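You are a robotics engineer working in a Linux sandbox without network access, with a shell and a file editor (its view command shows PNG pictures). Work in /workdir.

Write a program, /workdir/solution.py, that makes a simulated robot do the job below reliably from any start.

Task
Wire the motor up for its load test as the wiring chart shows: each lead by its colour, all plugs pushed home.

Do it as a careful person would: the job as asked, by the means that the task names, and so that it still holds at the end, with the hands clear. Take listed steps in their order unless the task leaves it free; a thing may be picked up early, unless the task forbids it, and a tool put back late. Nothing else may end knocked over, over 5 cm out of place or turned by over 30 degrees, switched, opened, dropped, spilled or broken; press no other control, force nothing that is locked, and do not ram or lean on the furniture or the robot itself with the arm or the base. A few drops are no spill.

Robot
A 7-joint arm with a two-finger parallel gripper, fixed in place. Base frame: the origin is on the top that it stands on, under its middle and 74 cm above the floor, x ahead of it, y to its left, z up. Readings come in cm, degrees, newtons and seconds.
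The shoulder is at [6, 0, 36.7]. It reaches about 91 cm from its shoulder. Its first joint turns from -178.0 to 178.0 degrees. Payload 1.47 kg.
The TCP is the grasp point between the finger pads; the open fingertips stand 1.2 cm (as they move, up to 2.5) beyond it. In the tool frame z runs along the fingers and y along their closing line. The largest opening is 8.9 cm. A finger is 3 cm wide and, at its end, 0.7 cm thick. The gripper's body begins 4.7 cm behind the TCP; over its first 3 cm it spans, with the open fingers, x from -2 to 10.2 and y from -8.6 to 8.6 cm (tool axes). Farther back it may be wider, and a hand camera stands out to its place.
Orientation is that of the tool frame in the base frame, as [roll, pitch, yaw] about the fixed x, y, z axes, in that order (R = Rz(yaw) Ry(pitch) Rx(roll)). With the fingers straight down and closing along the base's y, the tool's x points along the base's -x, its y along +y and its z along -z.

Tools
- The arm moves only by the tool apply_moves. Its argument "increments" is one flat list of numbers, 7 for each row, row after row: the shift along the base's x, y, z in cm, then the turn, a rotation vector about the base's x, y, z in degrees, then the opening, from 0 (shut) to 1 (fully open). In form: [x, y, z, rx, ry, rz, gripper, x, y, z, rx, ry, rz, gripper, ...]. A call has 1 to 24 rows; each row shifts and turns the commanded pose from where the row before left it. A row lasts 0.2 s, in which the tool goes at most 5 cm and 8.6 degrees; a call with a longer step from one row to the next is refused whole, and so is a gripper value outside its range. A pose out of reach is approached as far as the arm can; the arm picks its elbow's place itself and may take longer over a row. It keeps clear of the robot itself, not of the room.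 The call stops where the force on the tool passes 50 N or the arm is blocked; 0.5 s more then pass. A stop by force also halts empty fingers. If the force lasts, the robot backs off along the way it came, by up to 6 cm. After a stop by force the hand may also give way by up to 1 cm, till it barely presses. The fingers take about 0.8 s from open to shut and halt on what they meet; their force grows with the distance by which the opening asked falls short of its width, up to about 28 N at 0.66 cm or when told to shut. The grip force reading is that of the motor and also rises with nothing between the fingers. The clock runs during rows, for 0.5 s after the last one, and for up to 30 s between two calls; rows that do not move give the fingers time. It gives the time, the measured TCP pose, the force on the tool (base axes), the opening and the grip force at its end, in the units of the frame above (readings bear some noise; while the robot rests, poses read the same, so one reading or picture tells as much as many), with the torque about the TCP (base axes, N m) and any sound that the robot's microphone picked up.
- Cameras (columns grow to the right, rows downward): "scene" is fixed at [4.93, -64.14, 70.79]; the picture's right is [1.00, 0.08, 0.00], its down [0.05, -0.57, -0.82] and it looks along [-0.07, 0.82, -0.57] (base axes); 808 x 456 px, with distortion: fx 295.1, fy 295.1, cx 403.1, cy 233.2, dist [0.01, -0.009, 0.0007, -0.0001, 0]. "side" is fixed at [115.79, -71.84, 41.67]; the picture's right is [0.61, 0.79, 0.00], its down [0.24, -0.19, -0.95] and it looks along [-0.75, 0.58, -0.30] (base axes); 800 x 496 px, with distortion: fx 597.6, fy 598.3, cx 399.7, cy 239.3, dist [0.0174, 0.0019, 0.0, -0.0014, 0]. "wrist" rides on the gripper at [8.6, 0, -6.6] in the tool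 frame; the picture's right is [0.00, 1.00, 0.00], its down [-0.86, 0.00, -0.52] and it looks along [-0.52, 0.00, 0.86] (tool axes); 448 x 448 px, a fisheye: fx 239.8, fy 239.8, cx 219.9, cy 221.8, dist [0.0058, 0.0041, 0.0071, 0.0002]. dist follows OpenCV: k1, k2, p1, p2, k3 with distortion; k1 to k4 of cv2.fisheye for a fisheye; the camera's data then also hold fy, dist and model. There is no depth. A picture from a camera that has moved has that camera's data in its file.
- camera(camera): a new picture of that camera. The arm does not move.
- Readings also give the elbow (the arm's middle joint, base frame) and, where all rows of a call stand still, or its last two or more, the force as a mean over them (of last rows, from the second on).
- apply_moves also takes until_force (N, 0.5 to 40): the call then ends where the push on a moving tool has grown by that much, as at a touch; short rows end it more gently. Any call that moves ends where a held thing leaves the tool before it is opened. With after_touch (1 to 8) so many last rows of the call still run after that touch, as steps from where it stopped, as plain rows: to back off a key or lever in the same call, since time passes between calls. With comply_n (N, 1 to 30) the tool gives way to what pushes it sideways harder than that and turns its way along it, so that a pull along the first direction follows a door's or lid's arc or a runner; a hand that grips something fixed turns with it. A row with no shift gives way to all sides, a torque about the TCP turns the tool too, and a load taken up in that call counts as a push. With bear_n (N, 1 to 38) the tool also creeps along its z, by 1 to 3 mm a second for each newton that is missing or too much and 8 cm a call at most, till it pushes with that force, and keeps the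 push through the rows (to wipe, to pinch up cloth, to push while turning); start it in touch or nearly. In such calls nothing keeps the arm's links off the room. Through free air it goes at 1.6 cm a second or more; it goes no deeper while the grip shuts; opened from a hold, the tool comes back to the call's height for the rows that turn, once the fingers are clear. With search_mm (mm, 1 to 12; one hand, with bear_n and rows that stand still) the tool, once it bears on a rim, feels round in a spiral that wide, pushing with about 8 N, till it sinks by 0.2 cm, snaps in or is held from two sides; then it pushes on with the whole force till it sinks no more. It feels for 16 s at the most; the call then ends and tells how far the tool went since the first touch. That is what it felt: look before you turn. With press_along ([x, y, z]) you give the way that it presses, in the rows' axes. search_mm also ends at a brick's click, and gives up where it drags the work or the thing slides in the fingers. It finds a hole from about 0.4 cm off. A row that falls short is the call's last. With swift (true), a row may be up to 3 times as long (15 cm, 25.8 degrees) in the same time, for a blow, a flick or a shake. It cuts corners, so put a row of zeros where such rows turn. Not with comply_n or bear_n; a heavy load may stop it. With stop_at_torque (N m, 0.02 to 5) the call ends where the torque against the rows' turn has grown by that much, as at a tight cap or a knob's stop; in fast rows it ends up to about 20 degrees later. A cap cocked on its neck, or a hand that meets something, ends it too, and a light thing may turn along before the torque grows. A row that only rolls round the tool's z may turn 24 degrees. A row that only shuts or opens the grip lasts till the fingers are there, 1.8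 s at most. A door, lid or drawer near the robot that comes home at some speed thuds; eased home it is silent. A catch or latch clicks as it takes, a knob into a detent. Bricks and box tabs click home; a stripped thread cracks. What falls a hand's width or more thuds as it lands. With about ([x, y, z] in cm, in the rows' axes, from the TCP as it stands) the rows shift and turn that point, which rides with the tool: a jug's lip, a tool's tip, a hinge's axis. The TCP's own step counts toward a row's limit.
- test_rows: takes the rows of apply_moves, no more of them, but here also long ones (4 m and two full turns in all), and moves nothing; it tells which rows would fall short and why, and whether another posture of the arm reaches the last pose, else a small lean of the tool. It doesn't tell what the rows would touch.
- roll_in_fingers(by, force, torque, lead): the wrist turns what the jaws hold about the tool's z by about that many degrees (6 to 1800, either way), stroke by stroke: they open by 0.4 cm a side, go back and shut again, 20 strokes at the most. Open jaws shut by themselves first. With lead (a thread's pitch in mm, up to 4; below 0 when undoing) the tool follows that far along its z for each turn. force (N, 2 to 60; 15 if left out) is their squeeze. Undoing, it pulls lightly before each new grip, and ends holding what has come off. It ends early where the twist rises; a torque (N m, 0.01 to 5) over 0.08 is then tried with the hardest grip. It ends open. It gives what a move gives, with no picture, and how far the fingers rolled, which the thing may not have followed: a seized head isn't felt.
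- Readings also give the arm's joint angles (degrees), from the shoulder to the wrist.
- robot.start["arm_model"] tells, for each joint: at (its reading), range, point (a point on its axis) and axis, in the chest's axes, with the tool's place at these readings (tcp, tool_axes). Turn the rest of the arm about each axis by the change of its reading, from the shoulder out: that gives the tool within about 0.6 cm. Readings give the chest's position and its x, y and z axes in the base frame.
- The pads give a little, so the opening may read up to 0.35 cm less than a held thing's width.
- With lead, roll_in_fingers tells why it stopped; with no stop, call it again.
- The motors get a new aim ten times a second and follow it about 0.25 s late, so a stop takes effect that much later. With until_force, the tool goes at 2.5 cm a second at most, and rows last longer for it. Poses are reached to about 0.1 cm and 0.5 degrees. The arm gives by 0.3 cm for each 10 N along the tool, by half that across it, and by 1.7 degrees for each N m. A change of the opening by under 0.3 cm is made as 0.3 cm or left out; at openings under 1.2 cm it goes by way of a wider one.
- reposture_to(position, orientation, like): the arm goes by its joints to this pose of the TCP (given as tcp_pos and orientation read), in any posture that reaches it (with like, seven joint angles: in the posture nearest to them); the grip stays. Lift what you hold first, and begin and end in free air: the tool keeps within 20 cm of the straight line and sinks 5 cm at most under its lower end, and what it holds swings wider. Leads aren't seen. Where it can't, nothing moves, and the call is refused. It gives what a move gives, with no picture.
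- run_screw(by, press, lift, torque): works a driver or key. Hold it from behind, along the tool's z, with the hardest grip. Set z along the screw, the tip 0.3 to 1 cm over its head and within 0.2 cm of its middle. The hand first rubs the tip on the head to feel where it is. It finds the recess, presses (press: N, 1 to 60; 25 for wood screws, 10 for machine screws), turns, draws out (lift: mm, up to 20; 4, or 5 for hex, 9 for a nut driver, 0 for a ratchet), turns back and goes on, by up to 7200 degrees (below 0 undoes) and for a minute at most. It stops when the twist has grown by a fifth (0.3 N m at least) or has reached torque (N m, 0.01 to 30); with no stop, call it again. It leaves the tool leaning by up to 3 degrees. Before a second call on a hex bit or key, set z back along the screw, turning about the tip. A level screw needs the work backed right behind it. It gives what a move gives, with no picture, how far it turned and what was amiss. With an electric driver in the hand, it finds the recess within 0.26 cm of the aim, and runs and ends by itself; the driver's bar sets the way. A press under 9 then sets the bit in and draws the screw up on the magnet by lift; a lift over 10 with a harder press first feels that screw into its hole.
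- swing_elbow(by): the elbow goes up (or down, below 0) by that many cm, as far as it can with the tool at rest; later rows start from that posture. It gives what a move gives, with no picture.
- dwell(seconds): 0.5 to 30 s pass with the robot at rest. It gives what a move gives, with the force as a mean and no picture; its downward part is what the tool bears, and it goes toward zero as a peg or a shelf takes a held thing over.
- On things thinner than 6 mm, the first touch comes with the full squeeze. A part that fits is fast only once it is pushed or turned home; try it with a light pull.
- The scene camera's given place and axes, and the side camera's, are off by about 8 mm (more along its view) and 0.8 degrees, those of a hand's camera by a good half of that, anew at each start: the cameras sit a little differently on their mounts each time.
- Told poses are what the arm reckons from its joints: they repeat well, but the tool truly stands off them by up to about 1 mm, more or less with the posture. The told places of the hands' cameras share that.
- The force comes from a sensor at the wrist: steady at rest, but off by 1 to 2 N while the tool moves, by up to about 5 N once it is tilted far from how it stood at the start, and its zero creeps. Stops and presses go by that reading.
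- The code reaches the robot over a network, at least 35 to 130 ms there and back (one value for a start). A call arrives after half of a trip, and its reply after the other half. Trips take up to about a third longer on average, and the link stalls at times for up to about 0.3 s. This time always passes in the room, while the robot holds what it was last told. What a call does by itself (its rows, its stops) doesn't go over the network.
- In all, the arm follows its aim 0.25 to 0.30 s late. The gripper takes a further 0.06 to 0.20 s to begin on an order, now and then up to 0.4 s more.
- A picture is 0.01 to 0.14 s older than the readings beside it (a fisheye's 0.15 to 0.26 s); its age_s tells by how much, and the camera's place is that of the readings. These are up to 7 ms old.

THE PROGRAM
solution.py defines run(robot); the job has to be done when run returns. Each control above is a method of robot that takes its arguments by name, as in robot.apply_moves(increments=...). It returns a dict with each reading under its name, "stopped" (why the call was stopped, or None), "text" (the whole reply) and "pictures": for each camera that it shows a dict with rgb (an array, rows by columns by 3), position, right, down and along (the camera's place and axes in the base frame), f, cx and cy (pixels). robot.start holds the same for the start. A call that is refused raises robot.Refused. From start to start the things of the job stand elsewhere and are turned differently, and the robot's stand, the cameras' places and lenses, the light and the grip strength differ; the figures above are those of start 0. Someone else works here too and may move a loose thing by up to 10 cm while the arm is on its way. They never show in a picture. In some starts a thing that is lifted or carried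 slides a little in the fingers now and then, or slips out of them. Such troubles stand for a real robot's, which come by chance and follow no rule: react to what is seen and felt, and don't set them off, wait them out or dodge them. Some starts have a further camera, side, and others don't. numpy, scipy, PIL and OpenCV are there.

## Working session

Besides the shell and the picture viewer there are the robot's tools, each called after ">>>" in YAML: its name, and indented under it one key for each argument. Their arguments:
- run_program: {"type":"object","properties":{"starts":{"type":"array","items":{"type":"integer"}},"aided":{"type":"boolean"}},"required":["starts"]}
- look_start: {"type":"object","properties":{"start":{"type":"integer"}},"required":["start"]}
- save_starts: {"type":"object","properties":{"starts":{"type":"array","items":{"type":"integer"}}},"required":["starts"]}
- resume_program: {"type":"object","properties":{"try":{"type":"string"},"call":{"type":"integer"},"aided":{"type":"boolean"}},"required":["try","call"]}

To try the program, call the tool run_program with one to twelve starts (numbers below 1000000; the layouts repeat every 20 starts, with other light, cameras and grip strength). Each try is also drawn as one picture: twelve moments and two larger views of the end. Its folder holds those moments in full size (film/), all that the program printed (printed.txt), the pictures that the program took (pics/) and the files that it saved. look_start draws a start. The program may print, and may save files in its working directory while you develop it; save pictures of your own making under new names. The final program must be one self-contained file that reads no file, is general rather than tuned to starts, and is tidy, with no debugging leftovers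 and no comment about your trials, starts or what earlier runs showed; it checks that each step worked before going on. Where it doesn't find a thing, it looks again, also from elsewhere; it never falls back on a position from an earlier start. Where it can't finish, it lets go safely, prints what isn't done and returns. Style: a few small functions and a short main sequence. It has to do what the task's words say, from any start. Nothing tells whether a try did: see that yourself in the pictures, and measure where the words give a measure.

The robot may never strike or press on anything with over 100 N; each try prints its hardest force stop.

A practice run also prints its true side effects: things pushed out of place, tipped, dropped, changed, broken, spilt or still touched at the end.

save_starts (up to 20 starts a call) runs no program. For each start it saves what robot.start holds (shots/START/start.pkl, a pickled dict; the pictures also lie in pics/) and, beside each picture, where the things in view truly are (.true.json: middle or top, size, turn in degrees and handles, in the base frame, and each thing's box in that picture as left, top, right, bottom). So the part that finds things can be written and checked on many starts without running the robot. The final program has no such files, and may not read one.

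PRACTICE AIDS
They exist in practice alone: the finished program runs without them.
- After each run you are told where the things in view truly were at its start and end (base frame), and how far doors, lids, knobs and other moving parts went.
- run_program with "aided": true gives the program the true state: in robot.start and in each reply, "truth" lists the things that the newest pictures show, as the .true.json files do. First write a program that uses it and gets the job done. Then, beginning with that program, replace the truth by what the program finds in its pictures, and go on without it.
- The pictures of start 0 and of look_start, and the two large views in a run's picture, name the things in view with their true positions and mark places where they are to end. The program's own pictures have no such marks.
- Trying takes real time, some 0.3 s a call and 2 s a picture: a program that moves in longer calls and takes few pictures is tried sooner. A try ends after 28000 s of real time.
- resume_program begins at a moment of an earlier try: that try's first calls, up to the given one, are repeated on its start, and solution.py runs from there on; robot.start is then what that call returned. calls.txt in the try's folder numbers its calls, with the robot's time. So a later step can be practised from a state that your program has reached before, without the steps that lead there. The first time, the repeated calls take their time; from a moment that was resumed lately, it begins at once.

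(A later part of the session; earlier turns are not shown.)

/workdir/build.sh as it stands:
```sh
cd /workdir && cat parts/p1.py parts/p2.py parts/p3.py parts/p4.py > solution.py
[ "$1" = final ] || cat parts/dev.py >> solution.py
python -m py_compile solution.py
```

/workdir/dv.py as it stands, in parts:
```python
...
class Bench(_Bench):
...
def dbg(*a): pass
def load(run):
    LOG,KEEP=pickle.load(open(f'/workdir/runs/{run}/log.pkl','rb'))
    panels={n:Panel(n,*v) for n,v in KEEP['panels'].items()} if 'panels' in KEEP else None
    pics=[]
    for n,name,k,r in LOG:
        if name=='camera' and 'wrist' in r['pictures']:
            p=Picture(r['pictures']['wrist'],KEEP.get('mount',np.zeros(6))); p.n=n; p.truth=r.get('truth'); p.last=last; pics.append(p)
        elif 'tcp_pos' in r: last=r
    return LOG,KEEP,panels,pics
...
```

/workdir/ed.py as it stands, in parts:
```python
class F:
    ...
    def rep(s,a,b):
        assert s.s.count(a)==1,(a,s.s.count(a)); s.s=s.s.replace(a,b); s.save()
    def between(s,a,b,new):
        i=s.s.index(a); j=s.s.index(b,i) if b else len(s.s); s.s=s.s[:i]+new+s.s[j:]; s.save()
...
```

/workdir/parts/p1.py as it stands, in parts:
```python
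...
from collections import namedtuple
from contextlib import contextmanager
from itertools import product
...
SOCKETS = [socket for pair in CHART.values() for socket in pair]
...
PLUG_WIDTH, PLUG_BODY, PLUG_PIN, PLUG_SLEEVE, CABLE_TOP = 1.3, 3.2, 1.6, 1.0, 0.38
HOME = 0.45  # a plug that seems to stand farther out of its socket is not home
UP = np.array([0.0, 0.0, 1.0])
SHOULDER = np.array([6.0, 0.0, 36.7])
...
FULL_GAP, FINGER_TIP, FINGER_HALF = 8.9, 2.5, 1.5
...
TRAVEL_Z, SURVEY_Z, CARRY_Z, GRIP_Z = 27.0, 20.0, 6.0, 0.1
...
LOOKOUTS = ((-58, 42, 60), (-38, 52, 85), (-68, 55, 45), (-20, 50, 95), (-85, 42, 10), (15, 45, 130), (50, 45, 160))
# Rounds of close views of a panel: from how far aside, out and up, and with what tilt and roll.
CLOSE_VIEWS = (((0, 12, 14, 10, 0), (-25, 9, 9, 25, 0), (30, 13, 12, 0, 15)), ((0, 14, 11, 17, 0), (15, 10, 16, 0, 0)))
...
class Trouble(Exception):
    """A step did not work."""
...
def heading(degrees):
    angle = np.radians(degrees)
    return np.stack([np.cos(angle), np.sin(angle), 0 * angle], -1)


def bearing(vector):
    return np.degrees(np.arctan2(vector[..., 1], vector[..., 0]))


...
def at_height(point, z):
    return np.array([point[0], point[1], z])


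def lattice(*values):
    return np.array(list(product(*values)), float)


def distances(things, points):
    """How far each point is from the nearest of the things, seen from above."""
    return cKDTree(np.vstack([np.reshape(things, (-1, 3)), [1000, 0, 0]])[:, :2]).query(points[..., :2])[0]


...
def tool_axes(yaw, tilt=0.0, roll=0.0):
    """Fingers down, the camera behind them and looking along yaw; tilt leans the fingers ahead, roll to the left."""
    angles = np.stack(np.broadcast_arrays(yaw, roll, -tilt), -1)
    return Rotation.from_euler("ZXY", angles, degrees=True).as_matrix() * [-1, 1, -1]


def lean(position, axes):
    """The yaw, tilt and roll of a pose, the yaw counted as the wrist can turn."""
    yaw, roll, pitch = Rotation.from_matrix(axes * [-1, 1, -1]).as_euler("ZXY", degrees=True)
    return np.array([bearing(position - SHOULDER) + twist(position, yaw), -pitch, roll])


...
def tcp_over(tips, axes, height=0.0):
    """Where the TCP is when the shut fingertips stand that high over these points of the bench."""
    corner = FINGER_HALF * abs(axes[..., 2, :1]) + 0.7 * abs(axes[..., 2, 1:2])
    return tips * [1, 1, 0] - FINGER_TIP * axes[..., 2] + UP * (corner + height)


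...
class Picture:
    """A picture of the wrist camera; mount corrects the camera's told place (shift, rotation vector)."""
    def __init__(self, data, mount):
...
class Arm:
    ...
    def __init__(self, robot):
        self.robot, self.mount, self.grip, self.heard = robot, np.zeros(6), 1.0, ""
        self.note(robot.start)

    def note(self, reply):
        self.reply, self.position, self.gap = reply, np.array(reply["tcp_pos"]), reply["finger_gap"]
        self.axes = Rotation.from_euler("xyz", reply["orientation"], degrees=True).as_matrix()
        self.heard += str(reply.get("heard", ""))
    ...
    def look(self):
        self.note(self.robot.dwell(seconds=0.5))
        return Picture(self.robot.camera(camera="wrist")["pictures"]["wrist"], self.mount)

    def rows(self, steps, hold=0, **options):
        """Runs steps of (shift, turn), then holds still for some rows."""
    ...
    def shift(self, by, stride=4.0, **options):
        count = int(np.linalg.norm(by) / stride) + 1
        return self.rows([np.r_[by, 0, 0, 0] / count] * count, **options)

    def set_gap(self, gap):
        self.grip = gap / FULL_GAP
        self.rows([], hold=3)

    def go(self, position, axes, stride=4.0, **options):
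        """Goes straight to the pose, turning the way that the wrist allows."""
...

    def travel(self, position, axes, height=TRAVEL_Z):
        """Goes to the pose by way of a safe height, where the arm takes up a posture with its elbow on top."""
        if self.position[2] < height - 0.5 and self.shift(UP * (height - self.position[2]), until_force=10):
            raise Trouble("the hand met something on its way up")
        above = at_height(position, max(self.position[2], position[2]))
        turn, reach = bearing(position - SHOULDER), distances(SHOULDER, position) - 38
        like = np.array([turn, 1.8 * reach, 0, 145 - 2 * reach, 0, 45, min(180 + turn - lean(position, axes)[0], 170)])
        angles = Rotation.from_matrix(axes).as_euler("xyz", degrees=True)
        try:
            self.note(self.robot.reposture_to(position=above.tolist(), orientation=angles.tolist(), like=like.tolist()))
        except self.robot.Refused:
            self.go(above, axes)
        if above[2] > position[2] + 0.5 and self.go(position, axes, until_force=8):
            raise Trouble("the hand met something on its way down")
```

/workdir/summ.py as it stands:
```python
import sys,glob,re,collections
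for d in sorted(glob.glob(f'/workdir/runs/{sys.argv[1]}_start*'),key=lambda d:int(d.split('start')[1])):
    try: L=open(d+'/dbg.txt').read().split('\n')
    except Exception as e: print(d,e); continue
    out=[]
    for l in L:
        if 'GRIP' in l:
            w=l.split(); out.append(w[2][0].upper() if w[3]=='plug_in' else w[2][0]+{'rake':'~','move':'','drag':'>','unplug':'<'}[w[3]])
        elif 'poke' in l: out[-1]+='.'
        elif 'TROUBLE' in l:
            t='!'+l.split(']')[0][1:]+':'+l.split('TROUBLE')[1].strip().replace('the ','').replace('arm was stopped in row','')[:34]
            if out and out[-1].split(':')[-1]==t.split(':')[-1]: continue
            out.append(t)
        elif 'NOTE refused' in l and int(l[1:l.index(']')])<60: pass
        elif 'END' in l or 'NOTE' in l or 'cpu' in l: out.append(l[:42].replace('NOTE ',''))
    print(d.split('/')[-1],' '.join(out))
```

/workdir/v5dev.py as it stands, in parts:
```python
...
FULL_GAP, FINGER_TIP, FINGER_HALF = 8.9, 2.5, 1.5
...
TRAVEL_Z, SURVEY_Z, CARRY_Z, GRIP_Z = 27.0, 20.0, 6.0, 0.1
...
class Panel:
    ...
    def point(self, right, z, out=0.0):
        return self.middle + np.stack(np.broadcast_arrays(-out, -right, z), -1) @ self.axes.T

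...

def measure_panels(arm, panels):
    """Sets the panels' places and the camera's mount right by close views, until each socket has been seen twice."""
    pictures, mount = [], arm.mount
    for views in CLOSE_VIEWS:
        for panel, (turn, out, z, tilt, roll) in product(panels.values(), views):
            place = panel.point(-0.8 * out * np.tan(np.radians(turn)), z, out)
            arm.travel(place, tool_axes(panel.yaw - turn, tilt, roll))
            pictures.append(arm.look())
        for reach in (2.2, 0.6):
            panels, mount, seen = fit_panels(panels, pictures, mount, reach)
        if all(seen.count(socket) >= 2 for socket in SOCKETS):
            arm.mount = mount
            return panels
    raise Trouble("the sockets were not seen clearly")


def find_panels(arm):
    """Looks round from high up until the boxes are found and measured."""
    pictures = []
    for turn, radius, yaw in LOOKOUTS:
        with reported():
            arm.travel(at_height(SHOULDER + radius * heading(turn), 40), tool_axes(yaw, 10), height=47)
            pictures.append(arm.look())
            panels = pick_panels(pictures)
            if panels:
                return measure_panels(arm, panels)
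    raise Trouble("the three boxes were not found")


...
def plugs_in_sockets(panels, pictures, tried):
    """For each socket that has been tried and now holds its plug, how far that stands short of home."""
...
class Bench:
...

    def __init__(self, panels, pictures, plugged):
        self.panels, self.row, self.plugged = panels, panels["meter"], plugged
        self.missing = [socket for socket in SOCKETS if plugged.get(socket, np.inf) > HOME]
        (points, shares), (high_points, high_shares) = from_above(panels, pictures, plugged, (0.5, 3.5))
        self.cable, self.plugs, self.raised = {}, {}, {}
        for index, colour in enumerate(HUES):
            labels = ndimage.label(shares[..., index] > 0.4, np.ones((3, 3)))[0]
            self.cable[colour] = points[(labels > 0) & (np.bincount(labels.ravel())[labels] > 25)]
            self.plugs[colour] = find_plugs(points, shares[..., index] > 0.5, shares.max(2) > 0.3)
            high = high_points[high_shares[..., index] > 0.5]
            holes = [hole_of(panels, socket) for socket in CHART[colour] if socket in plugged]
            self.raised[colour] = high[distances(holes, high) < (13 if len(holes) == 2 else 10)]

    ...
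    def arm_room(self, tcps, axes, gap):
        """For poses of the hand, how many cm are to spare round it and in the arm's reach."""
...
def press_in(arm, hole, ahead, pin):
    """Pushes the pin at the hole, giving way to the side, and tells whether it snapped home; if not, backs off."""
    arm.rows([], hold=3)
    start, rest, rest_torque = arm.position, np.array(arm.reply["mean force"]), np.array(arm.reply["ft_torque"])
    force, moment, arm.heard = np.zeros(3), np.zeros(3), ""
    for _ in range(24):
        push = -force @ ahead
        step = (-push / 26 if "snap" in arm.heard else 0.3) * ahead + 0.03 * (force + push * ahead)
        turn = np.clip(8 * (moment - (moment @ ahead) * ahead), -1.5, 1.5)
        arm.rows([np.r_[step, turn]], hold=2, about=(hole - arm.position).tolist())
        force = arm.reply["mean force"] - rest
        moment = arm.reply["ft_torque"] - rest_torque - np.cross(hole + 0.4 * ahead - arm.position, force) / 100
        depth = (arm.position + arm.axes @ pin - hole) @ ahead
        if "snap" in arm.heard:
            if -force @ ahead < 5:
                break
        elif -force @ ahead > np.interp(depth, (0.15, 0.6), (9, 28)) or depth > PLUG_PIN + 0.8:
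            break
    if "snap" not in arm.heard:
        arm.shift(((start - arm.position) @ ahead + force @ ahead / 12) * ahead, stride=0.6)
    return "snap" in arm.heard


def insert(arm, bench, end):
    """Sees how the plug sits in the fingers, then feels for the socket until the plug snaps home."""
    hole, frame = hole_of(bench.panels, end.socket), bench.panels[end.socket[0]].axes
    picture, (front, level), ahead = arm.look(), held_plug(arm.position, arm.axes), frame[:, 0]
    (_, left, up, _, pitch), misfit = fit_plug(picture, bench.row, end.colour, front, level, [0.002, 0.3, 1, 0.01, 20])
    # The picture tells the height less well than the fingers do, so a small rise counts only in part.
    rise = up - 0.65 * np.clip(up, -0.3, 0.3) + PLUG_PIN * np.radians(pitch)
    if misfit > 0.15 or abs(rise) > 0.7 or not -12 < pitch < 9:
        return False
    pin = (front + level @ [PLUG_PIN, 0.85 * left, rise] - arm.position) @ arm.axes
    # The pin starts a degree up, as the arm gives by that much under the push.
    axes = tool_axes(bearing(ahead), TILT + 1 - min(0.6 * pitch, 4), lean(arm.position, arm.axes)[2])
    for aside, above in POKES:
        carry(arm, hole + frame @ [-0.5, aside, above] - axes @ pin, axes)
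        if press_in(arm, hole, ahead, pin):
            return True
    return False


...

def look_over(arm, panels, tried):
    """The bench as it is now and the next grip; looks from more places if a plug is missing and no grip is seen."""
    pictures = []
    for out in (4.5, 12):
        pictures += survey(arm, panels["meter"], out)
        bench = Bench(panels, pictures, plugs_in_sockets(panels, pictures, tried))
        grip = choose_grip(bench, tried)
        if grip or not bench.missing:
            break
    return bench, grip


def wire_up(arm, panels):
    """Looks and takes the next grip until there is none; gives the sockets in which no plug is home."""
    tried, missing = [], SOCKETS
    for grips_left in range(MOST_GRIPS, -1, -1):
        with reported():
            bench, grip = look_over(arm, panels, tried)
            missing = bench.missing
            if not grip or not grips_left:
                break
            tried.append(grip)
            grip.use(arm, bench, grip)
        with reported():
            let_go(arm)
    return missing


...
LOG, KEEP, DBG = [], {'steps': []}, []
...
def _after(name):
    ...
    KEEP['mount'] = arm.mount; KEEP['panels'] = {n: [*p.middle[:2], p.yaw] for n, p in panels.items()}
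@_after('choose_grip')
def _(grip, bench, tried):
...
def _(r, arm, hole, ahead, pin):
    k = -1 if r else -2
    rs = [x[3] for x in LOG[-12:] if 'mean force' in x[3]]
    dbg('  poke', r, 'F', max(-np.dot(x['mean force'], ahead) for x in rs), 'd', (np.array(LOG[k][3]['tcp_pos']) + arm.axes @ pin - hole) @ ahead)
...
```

```bash
cd /workdir; cp -r parts parts_v5; cat ed.py; python - <<'E'
from ed import F
f=F('p1')
f.rep('''        self.robot, self.mount, self.grip, self.heard = robot, np.zeros(6), 1.0, ""
        self.note(robot.start)

    def note(self, reply):
        self.reply, self.position, self.gap = reply, np.array(reply["tcp_pos"]), reply["finger_gap"]
''','''        self.robot, self.grip, self.heard = robot, 1.0, ""
        self.mount, self.bench_plane = np.zeros(6), np.zeros(3)
        self.note(robot.start)

    def levelled(self, told):
        """A told place, with its height counted from the bench."""
        return told - UP * (at_height(told, 1) @ self.bench_plane)

    def note(self, reply):
        self.reply, self.position, self.gap = reply, self.levelled(reply["tcp_pos"]), reply["finger_gap"]
''')
f.rep('''        return Picture(self.robot.camera(camera="wrist")["pictures"]["wrist"], self.mount)
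''','''        data = self.robot.camera(camera="wrist")["pictures"]["wrist"]
        return Picture({**data, "position": self.levelled(data["position"])}, self.mount)
''')
f.between('    def travel(self','        if above[2] > position[2] + 0.5','''    def reposture(self, position, axes):
        """Goes through free air to the pose, in a posture with the elbow on top; that is taken up clear of the body."""
        turn, radius = bearing(position - SHOULDER), max(distances(SHOULDER, position), 36)
        place, yaw = at_height(SHOULDER + radius * heading(turn), position[2]), lean(position, axes)[0]
        like = np.array([turn, 1.8 * (radius - 38), 0, 221 - 2 * radius, 0, 45, min(180 + turn - yaw, 170)])
        angles = Rotation.from_matrix(axes).as_euler("xyz", degrees=True)
        with suppress(self.robot.Refused):
            self.note(self.robot.reposture_to(position=place.tolist(), orientation=angles.tolist(), like=like.tolist()))
        if np.linalg.norm(self.position - position) > 1 or abs(self.axes - axes).max() > 0.05:
            self.go(position, axes)

    def travel(self, position, axes, height=TRAVEL_Z):
        """Goes to the pose by way of a safe height."""
        if self.position[2] < height - 0.5 and self.shift(UP * (height - self.position[2]), until_force=10):
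            raise Trouble("the hand met something on its way up")
        above = at_height(position, max(self.position[2], position[2]))
        self.reposture(above, axes)
''')
f.rep('from contextlib import contextmanager','from contextlib import contextmanager, suppress')
f.rep('''# Rounds of close views''','''# Places at which the bench is felt: to the right of the row's middle, and out from the panels.
TOUCHES = ((-17, 12), (-17, 21), (15, 20), (15, 12))
# Rounds of close views''')
f=F('p2')
f.rep('''def measure_panels(arm, panels):''','''def feel_bench(arm, panels):
    """Touches the bare bench between the leads, so that the arm can count its heights from there."""
    row, axes, touches = panels["meter"], tool_axes(panels["meter"].yaw), []
    arm.set_gap(0)
    for right, out in TOUCHES:
        arm.travel(row.point(right, 14, out), axes)
        bench = Bench(panels, [arm.look()], {})
        spots = tcp_over(row.point(right, 0, out) + lattice(range(-3, 4), range(-3, 4), [0]), axes)
        leads = np.vstack(list(bench.cable.values()))
        spot = spots[np.minimum(distances(leads, spots) - 2, 3 * bench.arm_room(spots, axes, 0)).argmax()]
        if not arm.go(spot + 2 * UP, axes, until_force=5) and arm.shift(-4 * UP, stride=0.15, until_force=3):
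            touches.append(arm.position - FINGER_TIP * UP)
    if len(touches) < 3:
        raise Trouble("the bench was not felt")
    touches = np.array(touches)
    arm.bench_plane += np.linalg.lstsq(touches * [1, 1, 0] + UP, touches[:, 2], rcond=None)[0]
    arm.rows([], hold=1)


def measure_panels(arm, panels):''')
f.rep('''            if panels:
                return measure_panels''','''            if panels:
                feel_bench(arm, panels)
                return measure_panels''')
f=F('p3')
f.rep('''    def __init__(self, panels, pictures, plugged):
        self.panels, self.row, self.plugged = panels, panels["meter"], plugged
        self.missing = [socket for socket in SOCKETS if plugged.get(socket, np.inf) > HOME]
''','''    def __init__(self, panels, pictures, plugged, snapped=()):
        self.panels, self.row, self.plugged = panels, panels["meter"], plugged
        self.missing = [socket for socket in SOCKETS if socket not in snapped or plugged.get(socket, np.inf) > HOME]
''')
f=F('p4')
f.rep('''    """Pushes the pin at the hole, giving way to the side, and tells whether it snapped home; if not, backs off."""''',
'''    """Pushes the pin at the hole, giving way to the side, and tells how deep it seems; backs off unless it snapped."""''')
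f.rep('''stride=0.6)
    return "snap" in arm.heard
''','''stride=0.6)
    return depth
''')
f.rep('''        if press_in(arm, hole, ahead, pin):
            return True
    return False
''','''        slid_back = press_in(arm, hole, ahead, pin) > PLUG_PIN + 0.6
        if slid_back or "snap" in arm.heard:
            break
    return "snap" in arm.heard
''')
f.rep('def look_over(arm, panels, tried):','def look_over(arm, panels, tried, snapped):')
f.rep('plugs_in_sockets(panels, pictures, tried))','plugs_in_sockets(panels, pictures, tried), snapped)')
f.rep('''    tried, missing = [], SOCKETS
''','''    tried, snapped, missing = [], set(), SOCKETS
''')
f.rep('look_over(arm, panels, tried)\n','look_over(arm, panels, tried, snapped)\n')
f.rep('''            grip.use(arm, bench, grip)
''','''            snapped.discard(grip.end.socket)
            grip.use(arm, bench, grip)
            if grip.use is plug_in:
                snapped.add(grip.end.socket)
''')
f=F('dev')
f.rep('''    k = -1 if r else -2
''','''    r = 'snap' in arm.heard
    k = -1 if r else -2
''')
f.rep('''@_after('choose_grip')''','''@_after('feel_bench')
def _(r, arm, panels):
    KEEP['plane'] = arm.bench_plane.copy()
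    dbg('PLANE', np.array([[*p, 1] for p in ((30, -15), (50, -15), (70, -15), (50, -30))]) @ arm.bench_plane)
@_after('choose_grip')''')
E
sed -i "s/p=Picture(r\['pictures'\]\['wrist'\],/w=r['pictures']['wrist']; p=Picture({**w,'position':w['position']-UP*(at_height(w['position'],1)@KEEP.get('plane',np.zeros(3)))},/" dv.py
sh build.sh; awk 'length>120{print FILENAME": "FNR}' parts/p?.py; grep -n -A22 "def reposture" parts/p1.py; python summ.py 023 | cut -c1-220
```

```text
class F:
    def __init__(s,n): s.p=f'/workdir/parts/{n}.py'; s.s=open(s.p).read()
    def rep(s,a,b):
        assert s.s.count(a)==1,(a,s.s.count(a)); s.s=s.s.replace(a,b); s.save()
    def between(s,a,b,new):
        i=s.s.index(a); j=s.s.index(b,i) if b else len(s.s); s.s=s.s[:i]+new+s.s[j:]; s.save()
    def save(s): open(s.p,'w').write(s.s)
255:    def reposture(self, position, axes):
256-        """Goes through free air to the pose, in a posture with the elbow on top; that is taken up clear of the body."""
257-        turn, radius = bearing(position - SHOULDER), max(distances(SHOULDER, position), 36)
258-        place, yaw = at_height(SHOULDER + radius * heading(turn), position[2]), lean(position, axes)[0]
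259-        like = np.array([turn, 1.8 * (radius - 38), 0, 221 - 2 * radius, 0, 45, min(180 + turn - yaw, 170)])
260-        angles = Rotation.from_matrix(axes).as_euler("xyz", degrees=True)
261-        with suppress(self.robot.Refused):
262-            self.note(self.robot.reposture_to(position=place.tolist(), orientation=angles.tolist(), like=like.tolist()))
263-        if np.linalg.norm(self.position - position) > 1 or abs(self.axes - axes).max() > 0.05:
264-            self.go(position, axes)
265-
266-    def travel(self, position, axes, height=TRAVEL_Z):
267-        """Goes to the pose by way of a safe height."""
268-        if self.position[2] < height - 0.5 and self.shift(UP * (height - self.position[2]), until_force=10):
269-            raise Trouble("the hand met something on its way up")
270-        above = at_height(position, max(self.position[2], position[2]))
271-        self.reposture(above, axes)
272-        if above[2] > position[2] + 0.5 and self.go(position, axes, until_force=8):
273-            raise Trouble("the hand met something on its way down")
023_start20 b~ r> b> r r> R. r R. Y. g> Y. b B. b B. g> !548:fingers did not get all way down g> !567:fingers did not get all way down g> !589:lead is caught g> G !635:fingers did not get all way down g> !654:fingers did
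023_start21 r~ R. r R. y> Y. y Y. B. b B. G. G. [526] END 8 short 0.21 cpu 50
023_start22 r~ [70] refused reposture_to [26.4, -14. r~ !86:fingers did not get all way down [87] refused reposture_to [26.4, -14. b> [99] refused reposture_to [24.25, -15 [112] refused reposture_to [26.4, -14 r~ [132] r
023_start23 r~ y~ y> r~ b> [147] refused reposture_to [21.56, -1 [160] refused reposture_to [26.55, -1 g> [172] refused reposture_to [16.93, -2 [185] refused reposture_to [26.55, -1 g> r~ [222] refused reposture_to [27.8
023_start26 r~ r~ r~ r> g> [147] refused reposture_to [21.45, -1 R..... r R.. Y !336: 2: held thing left tool; commande y Y. Y. B. b B....... !701:blue plug did not go in b B. g> !797:fingers missed lead g> !818:fingers 
023_start28 r~ !66:fingers did not get all way down r> y~ y~ b> b~ y~ y~ y> r R. y> r [346] refused reposture_to [27.31, -2 R. Y. y> !461:fingers did not get all way down Y. B. B. G [604] refused reposture_to [9.82, -23.
023_start30 r~ [75] refused reposture_to [26.9, -16. y> b~ [120] refused reposture_to [26.9, -16 R. [163] refused reposture_to [26.9, -16 r R. Y.. y Y. B. B. [455] refused reposture_to [26.9, -16 G.... [523] refused repo
023_start31 y~ b~ b> y~ g> y~ y~ y> y> y> g> g> !318:fingers did not get all way down [319] refused reposture_to [28.49, -1 Y.... r g> r> g~ R. R. y g> g~ g> g~ g> g> Y. g> G !841: 7: held thing left tool; commande g B. 
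023_start36 r~ [75] refused reposture_to [27.04, -16 r~ [95] refused reposture_to [27.04, -16 r> [107] refused reposture_to [19.88, -1 [120] refused reposture_to [27.04, -1 y> y> r R.. r [281] refused reposture_to [27.04
023_start37 r~ r~ r> b> [132] refused reposture_to [20.57, -1 r~ r> r> b~ y> R.. r y> y> R. y> Y. Y. B. b B. G. G. [752] END 8 short 0.19 cpu 88
023_start38 r~ b~ y> b~ b~ b> R. r R. Y.... Y. B. B. G. g G. [619] END 8 short 0.16 cpu 55
023_start39 r> r> r> [112] refused reposture_to [18.83, -1 R. g> [181] refused reposture_to [20.41, -1 R. B. y Y !322:lead is caught N< y> r r y> Y. r R. y Y. B. G. g [729] refused reposture_to [24.17, -1 g [754] refused
```

```bash
cd /workdir; python - <<'E'
from ed import F
f=F('p2')
f.rep('''            touches.append(arm.position - FINGER_TIP * UP)
    if len''','''            touches.append(arm.position - FINGER_TIP * UP)
        arm.shift(CARRY_Z * UP)
    arm.set_gap(FULL_GAP)
    if len''')
f.rep('''    arm.rows([], hold=1)
''','')
E
sh build.sh; sed -i 's/^\(.*\)refused\(.*\)$/&/' summ.py; cat summ.py
```

```text
import sys,glob,re,collections
for d in sorted(glob.glob(f'/workdir/runs/{sys.argv[1]}_start*'),key=lambda d:int(d.split('start')[1])):
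    try: L=open(d+'/dbg.txt').read().split('\n')
    except Exception as e: print(d,e); continue
    out=[]
    for l in L:
        if 'GRIP' in l:
            w=l.split(); out.append(w[2][0].upper() if w[3]=='plug_in' else w[2][0]+{'rake':'~','move':'','drag':'>','unplug':'<'}[w[3]])
        elif 'poke' in l: out[-1]+='.'
        elif 'TROUBLE' in l:
            t='!'+l.split(']')[0][1:]+':'+l.split('TROUBLE')[1].strip().replace('the ','').replace('arm was stopped in row','')[:34]
            if out and out[-1].split(':')[-1]==t.split(':')[-1]: continue
            out.append(t)
        elif 'NOTE refused' in l and int(l[1:l.index(']')])<60: pass
        elif 'END' in l or 'NOTE' in l or 'cpu' in l: out.append(l[:42].replace('NOTE ',''))
    print(d.split('/')[-1],' '.join(out))
```

>>> run_program:
  starts: [26,42,43,50,56,59,47,54]

```text
start 26: the program ran to its end; ended at 2241 s after 1019 calls; force stops 0; side effects: none; picture: runs/026_start26/film.png
truly, at the start (base frame, cm): red test lead middle [31.9, -4.4, 0.3]; red test plug middle [17.4, -1.1, 0.7], turned -178.0 degrees; red test plug middle [46.4, -7.6, 0.7], turned 127.0 degrees; yellow test lead middle [69.1, -11.8, 0.4]; yellow test plug middle [54.5, -12.7, 0.7], turned 11.0 degrees; yellow test plug middle [83.9, -12.0, 0.7], turned 136.0 degrees; blue test lead middle [57.4, -14.8, 0.3]; blue test plug middle [28.9, -8.6, 0.7], turned -144.0 degrees; blue test plug middle [86.4, -18.9, 0.7], turned 161.0 degrees; green test lead middle [40.6, -13.4, 0.3]; green test plug middle [6.7, -15.6, 0.7], turned -161.0 degrees; green test plug middle [74.3, -10.9, 0.7], turned 3.0 degrees
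truly, at the end (base frame, cm): red test lead middle [42.3, -11.1, 3.8]; red test plug middle [35.8, -2.8, 4.2], turned -156.0 degrees; red test plug middle [46.8, -2.8, 4.2], turned -180.0 degrees; yellow test lead middle [58.6, -8.3, 2.3]; yellow test plug middle [53.2, -2.8, 4.2], turned 2.0 degrees; yellow test plug middle [64.2, -2.8, 4.2], turned 0.0 degrees; blue test lead middle [51.4, -14.6, 1.6]; blue test plug middle [31.0, -2.8, 4.2], turned 15.0 degrees; blue test plug middle [69.0, -2.8, 4.2], turned -76.0 degrees; green test lead middle [47.4, -12.9, 1.5]; green test plug middle [26.2, -2.8, 4.2], turned 78.0 degrees; green test plug middle [73.8, -2.8, 4.2], turned 175.0 degrees

start 42: the program ran to its end; ended at 2210 s after 963 calls; force stops 0; side effects: none; picture: runs/026_start42/film.png
truly, at the start (base frame, cm): red test lead middle [28.2, -10.9, 0.3]; red test plug middle [20.5, 1.8, 0.7], turned 118.0 degrees; red test plug middle [36.3, -23.4, 0.7], turned 88.0 degrees; yellow test lead middle [41.8, -39.9, 0.5]; yellow test plug middle [30.3, -30.5, 0.7], turned -36.0 degrees; yellow test plug middle [52.8, -50.0, 0.7], turned -160.0 degrees; blue test lead middle [42.3, -31.7, 0.3]; blue test plug middle [22.3, -10.2, 0.7], turned 140.0 degrees; blue test plug middle [62.3, -53.2, 0.7], turned 118.0 degrees; green test lead middle [38.5, -37.1, 0.3]; green test plug middle [17.1, -10.8, 0.7], turned 163.0 degrees; green test plug middle [60.0, -63.3, 0.7], turned 156.0 degrees
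truly, at the end (base frame, cm): red test lead middle [31.7, -26.2, 3.3]; red test plug middle [33.9, -16.7, 4.2], turned 134.0 degrees; red test plug middle [41.7, -24.4, 4.2], turned 153.0 degrees; yellow test lead middle [45.3, -39.3, 2.8]; yellow test plug middle [46.3, -29.0, 4.2], turned 54.0 degrees; yellow test plug middle [54.0, -36.7, 4.2], turned -60.0 degrees; blue test lead middle [37.0, -34.0, 2.0]; blue test plug middle [30.6, -13.3, 4.2], turned 81.0 degrees; blue test plug middle [57.4, -40.1, 4.2], turned -86.0 degrees; green test lead middle [36.6, -35.5, 1.5]; green test plug middle [27.1, -10.0, 4.2], turned 130.0 degrees; green test plug middle [60.8, -43.5, 4.2], turned 80.0 degrees

start 43: the program ran to its end; ended at 2565 s after 1135 calls; force stops 0; side effects: none; picture: runs/026_start43/film.png
truly, at the start (base frame, cm): red test lead middle [26.5, -11.1, 0.3]; red test plug middle [20.9, 2.7, 0.7], turned 127.0 degrees; red test plug middle [32.1, -24.9, 0.7], turned 71.0 degrees; yellow test lead middle [48.8, -38.7, 0.3]; yellow test plug middle [39.4, -27.2, 0.7], turned 165.0 degrees; yellow test plug middle [58.3, -50.3, 0.7], turned 117.0 degrees; blue test lead middle [33.3, -34.3, 0.3]; blue test plug middle [17.1, -10.0, 0.7], turned 78.0 degrees; blue test plug middle [49.7, -57.0, 0.7], turned -136.0 degrees; green test lead middle [36.4, -39.9, 0.3]; green test plug middle [12.2, -16.0, 0.7], turned 141.0 degrees; green test plug middle [60.5, -63.7, 0.7], turned 179.0 degrees
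truly, at the end (base frame, cm): red test lead middle [31.6, -25.2, 2.7]; red test plug middle [33.9, -16.7, 4.2], turned -42.0 degrees; red test plug middle [41.7, -24.5, 4.2], turned 158.0 degrees; yellow test lead middle [45.3, -39.5, 2.9]; yellow test plug middle [46.2, -29.0, 4.2], turned -25.0 degrees; yellow test plug middle [54.0, -36.8, 4.2], turned -63.0 degrees; blue test lead middle [37.1, -36.1, 1.5]; blue test plug middle [30.5, -13.3, 4.2], turned 13.0 degrees; blue test plug middle [57.4, -40.2, 4.2], turned -138.0 degrees; green test lead middle [34.9, -34.7, 3.0]; green test plug middle [27.1, -9.9, 4.2], turned -45.0 degrees; green test plug middle [60.8, -43.6, 4.2], turned -179.0 degrees

start 50: the program ran to its end; ended at 1661 s after 758 calls; force stops 1, the hardest at 50 N; side effects: none; picture: runs/026_start50/film.png
truly, at the start (base frame, cm): red test lead middle [28.3, -19.1, 0.3]; red test plug middle [14.6, -24.0, 0.7], turned 111.0 degrees; red test plug middle [42.0, -13.7, 0.7], turned 86.0 degrees; yellow test lead middle [59.9, -20.3, 0.4]; yellow test plug middle [46.4, -26.4, 0.7], turned 27.0 degrees; yellow test plug middle [73.9, -15.2, 0.7], turned -157.0 degrees; blue test lead middle [50.0, -22.3, 0.4]; blue test plug middle [22.0, -14.8, 0.7], turned -10.0 degrees; blue test plug middle [78.3, -28.7, 0.7], turned -114.0 degrees; green test lead middle [46.0, -27.3, 0.3]; green test plug middle [12.7, -34.0, 0.7], turned -153.0 degrees; green test plug middle [79.0, -20.3, 0.7], turned 168.0 degrees
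truly, at the end (base frame, cm): red test lead middle [39.7, -20.7, 2.9]; red test plug middle [35.8, -12.8, 4.2], turned 76.0 degrees; red test plug middle [46.8, -12.8, 4.2], turned -177.0 degrees; yellow test lead middle [59.7, -20.9, 2.7]; yellow test plug middle [53.2, -12.8, 4.2], turned 125.0 degrees; yellow test plug middle [64.2, -12.8, 4.2], turned -77.0 degrees; blue test lead middle [50.5, -23.9, 1.9]; blue test plug middle [31.0, -12.8, 4.2], turned 84.0 degrees; blue test plug middle [69.0, -12.8, 4.2], turned -163.0 degrees; green test lead middle [48.7, -25.1, 1.5]; green test plug middle [26.2, -12.8, 4.2], turned 45.0 degrees; green test plug middle [73.8, -12.8, 4.2], turned 180.0 degrees

start 56: the program ran to its end; ended at 1938 s after 873 calls; force stops 0; side effects: none; picture: runs/026_start56/film.png
truly, at the start (base frame, cm): red test lead middle [22.5, -15.3, 0.3]; red test plug middle [7.7, -14.4, 0.7], turned -169.0 degrees; red test plug middle [37.4, -16.2, 0.7], turned 136.0 degrees; yellow test lead middle [61.2, -17.8, 0.3]; yellow test plug middle [46.5, -19.6, 0.7], turned -162.0 degrees; yellow test plug middle [76.1, -17.0, 0.7], turned -168.0 degrees; blue test lead middle [40.8, -25.9, 0.3]; blue test plug middle [12.1, -21.8, 0.7], turned 103.0 degrees; blue test plug middle [69.9, -29.4, 0.7], turned 68.0 degrees; green test lead middle [36.2, -24.5, 0.3]; green test plug middle [2.9, -30.6, 0.7], turned -139.0 degrees; green test plug middle [69.6, -18.7, 0.7], turned -120.0 degrees
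truly, at the end (base frame, cm): red test lead middle [40.0, -21.0, 3.4]; red test plug middle [35.8, -12.8, 4.2], turned 19.0 degrees; red test plug middle [46.8, -12.8, 4.2], turned -47.0 degrees; yellow test lead middle [59.3, -21.1, 3.4]; yellow test plug middle [53.2, -12.8, 4.2], turned -1.0 degrees; yellow test plug middle [64.2, -12.8, 4.2], turned -149.0 degrees; blue test lead middle [48.7, -21.5, 2.0]; blue test plug middle [31.0, -12.8, 4.2], turned -6.0 degrees; blue test plug middle [69.0, -12.8, 4.2], turned 3.0 degrees; green test lead middle [49.0, -25.2, 1.4]; green test plug middle [26.2, -12.8, 4.2], turned 33.0 degrees; green test plug middle [73.8, -12.8, 4.2], turned -171.0 degrees

start 59: the program ran to its end; ended at 1397 s after 633 calls; force stops 0; side effects: none; picture: runs/026_start59/film.png
truly, at the start (base frame, cm): red test lead middle [40.2, -9.3, 0.3]; red test plug middle [25.6, -12.6, 0.7], turned -154.0 degrees; red test plug middle [54.7, -6.0, 0.7], turned 147.0 degrees; yellow test lead middle [58.6, -9.7, 0.8]; yellow test plug middle [45.0, -3.7, 0.7], turned 30.0 degrees; yellow test plug middle [72.5, -15.2, 0.7], turned -162.0 degrees; blue test lead middle [56.2, -16.6, 0.3]; blue test plug middle [27.4, -22.0, 0.7], turned 41.0 degrees; blue test plug middle [85.5, -13.3, 0.7], turned -163.0 degrees; green test lead middle [41.9, -20.6, 0.3]; green test plug middle [8.5, -15.5, 0.7], turned 179.0 degrees; green test plug middle [75.4, -25.8, 0.7], turned -178.0 degrees
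truly, at the end (base frame, cm): red test lead middle [39.9, -10.9, 3.1]; red test plug middle [35.8, -2.8, 4.2], turned 78.0 degrees; red test plug middle [46.8, -2.8, 4.2], turned -164.0 degrees; yellow test lead middle [59.4, -10.5, 2.9]; yellow test plug middle [53.2, -2.8, 4.2], turned 150.0 degrees; yellow test plug middle [64.2, -2.8, 4.2], turned -163.0 degrees; blue test lead middle [50.5, -15.1, 1.9]; blue test plug middle [31.0, -2.8, 4.2], turned 11.0 degrees; blue test plug middle [69.0, -2.8, 4.2], turned 12.0 degrees; green test lead middle [51.5, -15.0, 1.5]; green test plug middle [26.2, -2.8, 4.2], turned 93.0 degrees; green test plug middle [73.8, -2.8, 4.2], turned 61.0 degrees

start 47: the program ran to its end; ended at 1474 s after 681 calls; force stops 0; side effects: none; picture: runs/026_start47/film.png
truly, at the start (base frame, cm): red test lead middle [41.3, -4.3, 0.3]; red test plug middle [27.0, -8.7, 0.7], turned -148.0 degrees; red test plug middle [55.5, 0.1, 0.7], turned 156.0 degrees; yellow test lead middle [61.0, -4.9, 0.3]; yellow test plug middle [46.2, -6.9, 0.7], turned -136.0 degrees; yellow test plug middle [75.7, -2.9, 0.7], turned 175.0 degrees; blue test lead middle [55.1, -13.0, 0.3]; blue test plug middle [25.7, -12.7, 0.7], turned -175.0 degrees; blue test plug middle [84.5, -13.3, 0.7], turned 161.0 degrees; green test lead middle [40.3, -18.3, 0.3]; green test plug middle [6.7, -14.2, 0.7], turned -153.0 degrees; green test plug middle [74.0, -22.3, 0.7], turned -163.0 degrees
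truly, at the end (base frame, cm): red test lead middle [40.2, -6.1, 3.3]; red test plug middle [35.8, 2.2, 4.2], turned 19.0 degrees; red test plug middle [46.8, 2.2, 4.2], turned 174.0 degrees; yellow test lead middle [59.6, -6.0, 3.6]; yellow test plug middle [53.2, 2.2, 4.2], turned -1.0 degrees; yellow test plug middle [64.2, 2.2, 4.2], turned -122.0 degrees; blue test lead middle [50.8, -10.0, 1.5]; blue test plug middle [31.0, 2.2, 4.2], turned 161.0 degrees; blue test plug middle [69.0, 2.2, 4.2], turned -71.0 degrees; green test lead middle [50.7, -10.5, 1.8]; green test plug middle [26.2, 2.2, 4.2], turned 174.0 degrees; green test plug middle [73.8, 2.2, 4.2], turned -10.0 degrees

start 54: the program ran to its end; ended at 1390 s after 634 calls; force stops 0; side effects: none; picture: runs/026_start54/film.png
truly, at the start (base frame, cm): red test lead middle [25.5, -19.2, 0.3]; red test plug middle [11.4, -14.6, 0.7], turned 177.0 degrees; red test plug middle [39.7, -23.9, 0.7], turned 121.0 degrees; yellow test lead middle [67.2, -13.8, 0.3]; yellow test plug middle [52.3, -13.5, 0.7], turned -145.0 degrees; yellow test plug middle [82.1, -14.0, 0.7], turned 167.0 degrees; blue test lead middle [47.4, -27.5, 0.3]; blue test plug middle [18.1, -29.8, 0.7], turned -170.0 degrees; blue test plug middle [76.7, -25.2, 0.7], turned 166.0 degrees; green test lead middle [46.4, -33.9, 0.3]; green test plug middle [12.5, -33.1, 0.7], turned -148.0 degrees; green test plug middle [80.3, -34.8, 0.7], turned -158.0 degrees
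truly, at the end (base frame, cm): red test lead middle [40.2, -21.0, 3.3]; red test plug middle [35.8, -12.8, 4.2], turned 105.0 degrees; red test plug middle [46.8, -12.8, 4.2], turned -77.0 degrees; yellow test lead middle [59.3, -21.0, 3.4]; yellow test plug middle [53.2, -12.8, 4.2], turned 47.0 degrees; yellow test plug middle [64.2, -12.8, 4.2], turned 4.0 degrees; blue test lead middle [49.9, -24.5, 1.4]; blue test plug middle [31.0, -12.8, 4.2], turned 78.0 degrees; blue test plug middle [69.0, -12.8, 4.2], turned -99.0 degrees; green test lead middle [49.7, -25.9, 1.5]; green test plug middle [26.2, -12.8, 4.2], turned 61.0 degrees; green test plug middle [73.8, -12.8, 4.2], turned -177.0 degrees
```

```bash
cd /workdir; grep -h PLANE runs/026_start*/dbg.txt; sed -i 's/out.append(l\[:42\].replace(.NOTE .,..))/out.append("ref" if "refused" in l else l[:42].replace("NOTE ",""))/' summ.py; python summ.py 026; grep -n -B4 -A3 "stopped" runs/026_start50/dbg.txt | cut -c1-200
```

```text
[39] PLANE [-0.34, -0.51, -0.69, -0.55]
[40] PLANE [-0.07, -0.08, -0.1, -0.08]
[40] PLANE [-0.07, -0.07, -0.08, -0.07]
[40] PLANE [-0.07, -0.06, -0.05, -0.05]
[43] PLANE [-0.06, -0.05, -0.03, -0.03]
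[38] PLANE [0.03, 0.06, 0.09, 0.03]
[43] PLANE [-0.11, -0.13, -0.15, -0.13]
[39] PLANE [-0.04, -0.04, -0.03, -0.04]
026_start26 ref r~ r~ g> !151:fingers did not get all way down g> R. R.... Y. B. y Y !416:yellow lead does not lie as it see N< Y !457:yellow lead does not lie as it see y !476:yellow lead does not lie as it see Y !495:yellow lead does not lie as it see y !513:yellow lead does not lie as it see Y !531:yellow lead does not lie as it see y !550:yellow lead does not lie as it see Y !569:yellow lead does not lie as it see y !587:yellow lead does not lie as it see y Y !636: 2: held thing left tool; commande y~ Y. Y !736:yellow plug did not go in y Y. b B.. G. g G. [1016] END 8 short 0.43 cpu 148
026_start42 ref r~ r~ !129:fingers did not get all way down b> r~ b> g> r> r> y> !303:fingers did not get all way down y> y> b~ y> y~ g> R. R. b> g> g~ Y. y Y. B. b B. G. g G. [960] END 8 short 0.32 cpu 156
026_start43 ref r~ y~ g> b> r> r> r> g> r b> R !375:red plug did not go in R. r R. Y. Y. B. B !643: 2: held thing left tool; commande b B. g G. g G !844:green plug did not go in g G !904:green plug did not go in g> g> g> g> g> g> !1053:green lead does not lie as it seem g> G. [1132] END 8 short 0.26 cpu 146
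026_start47 ref r~ r> y> g> R. r y> R. Y. Y. B. b !479: 2: held thing left tool; commande b> b B. G. G. [678] END 8 short 0.17 cpu 62
026_start50 ref r~ y> b~ R. R. Y !274: 1: force on tool passed its limit y> y Y. y Y !435:yellow plug did not go in Y. B. b B. G.. !649:lead is caught G. G. [755] END 8 short 0.18 cpu 71
026_start54 ref r> y~ g> y~ y> r> y> R. R. Y. Y. B. B. G. G. [631] END 8 short 0.14 cpu 47
026_start56 ref r~ r~ r> r> y~ !205:fingers did not get all way down y~ y~ y> R. y> !335:fingers did not get all way down y~ Y !376:fingers did not get all way down y> r R. Y. y> y Y..... B. B. G. g G. [870] END 8 short 0.22 cpu 93
026_start59 ref r> g> R. r !206:lead is caught r R. y> y Y. Y. B. b B. G. G. [630] END 8 short 0.26 cpu 60
19-[264]   fit plugs_in_sockets red [-0.05, -0.04, 0.0, 0.51, -0.03] 0.02
20-[264] GRIP yellow plug_in ('meter', 'OUT') cost 9.54 [39.96, -27.42, 2.93] [159.84, 17.0, 0.0] n 2
21-[270]   fit aim yellow [-0.42, 0.08, -0.0, 11.88, -0.0] 0.13
22-[273]   gap 1.31
23:[274] TROUBLE the arm was stopped in row 1: the force on the tool passed its limit at 50 N (the readings are from after the stop); the commanded pose is now the measured one
24-[288]   fit plugs_in_sockets red [-0.11, -0.0, -0.0, 0.34, -0.03] 0.01
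25-[288]   fit plugs_in_sockets red [-0.02, -0.04, 0.0, 0.7, -0.04] 0.02
26-[288]   fit plugs_in_sockets yellow [-2.21, 0.03, -0.0, -1.81, 0.05] 97.75
```

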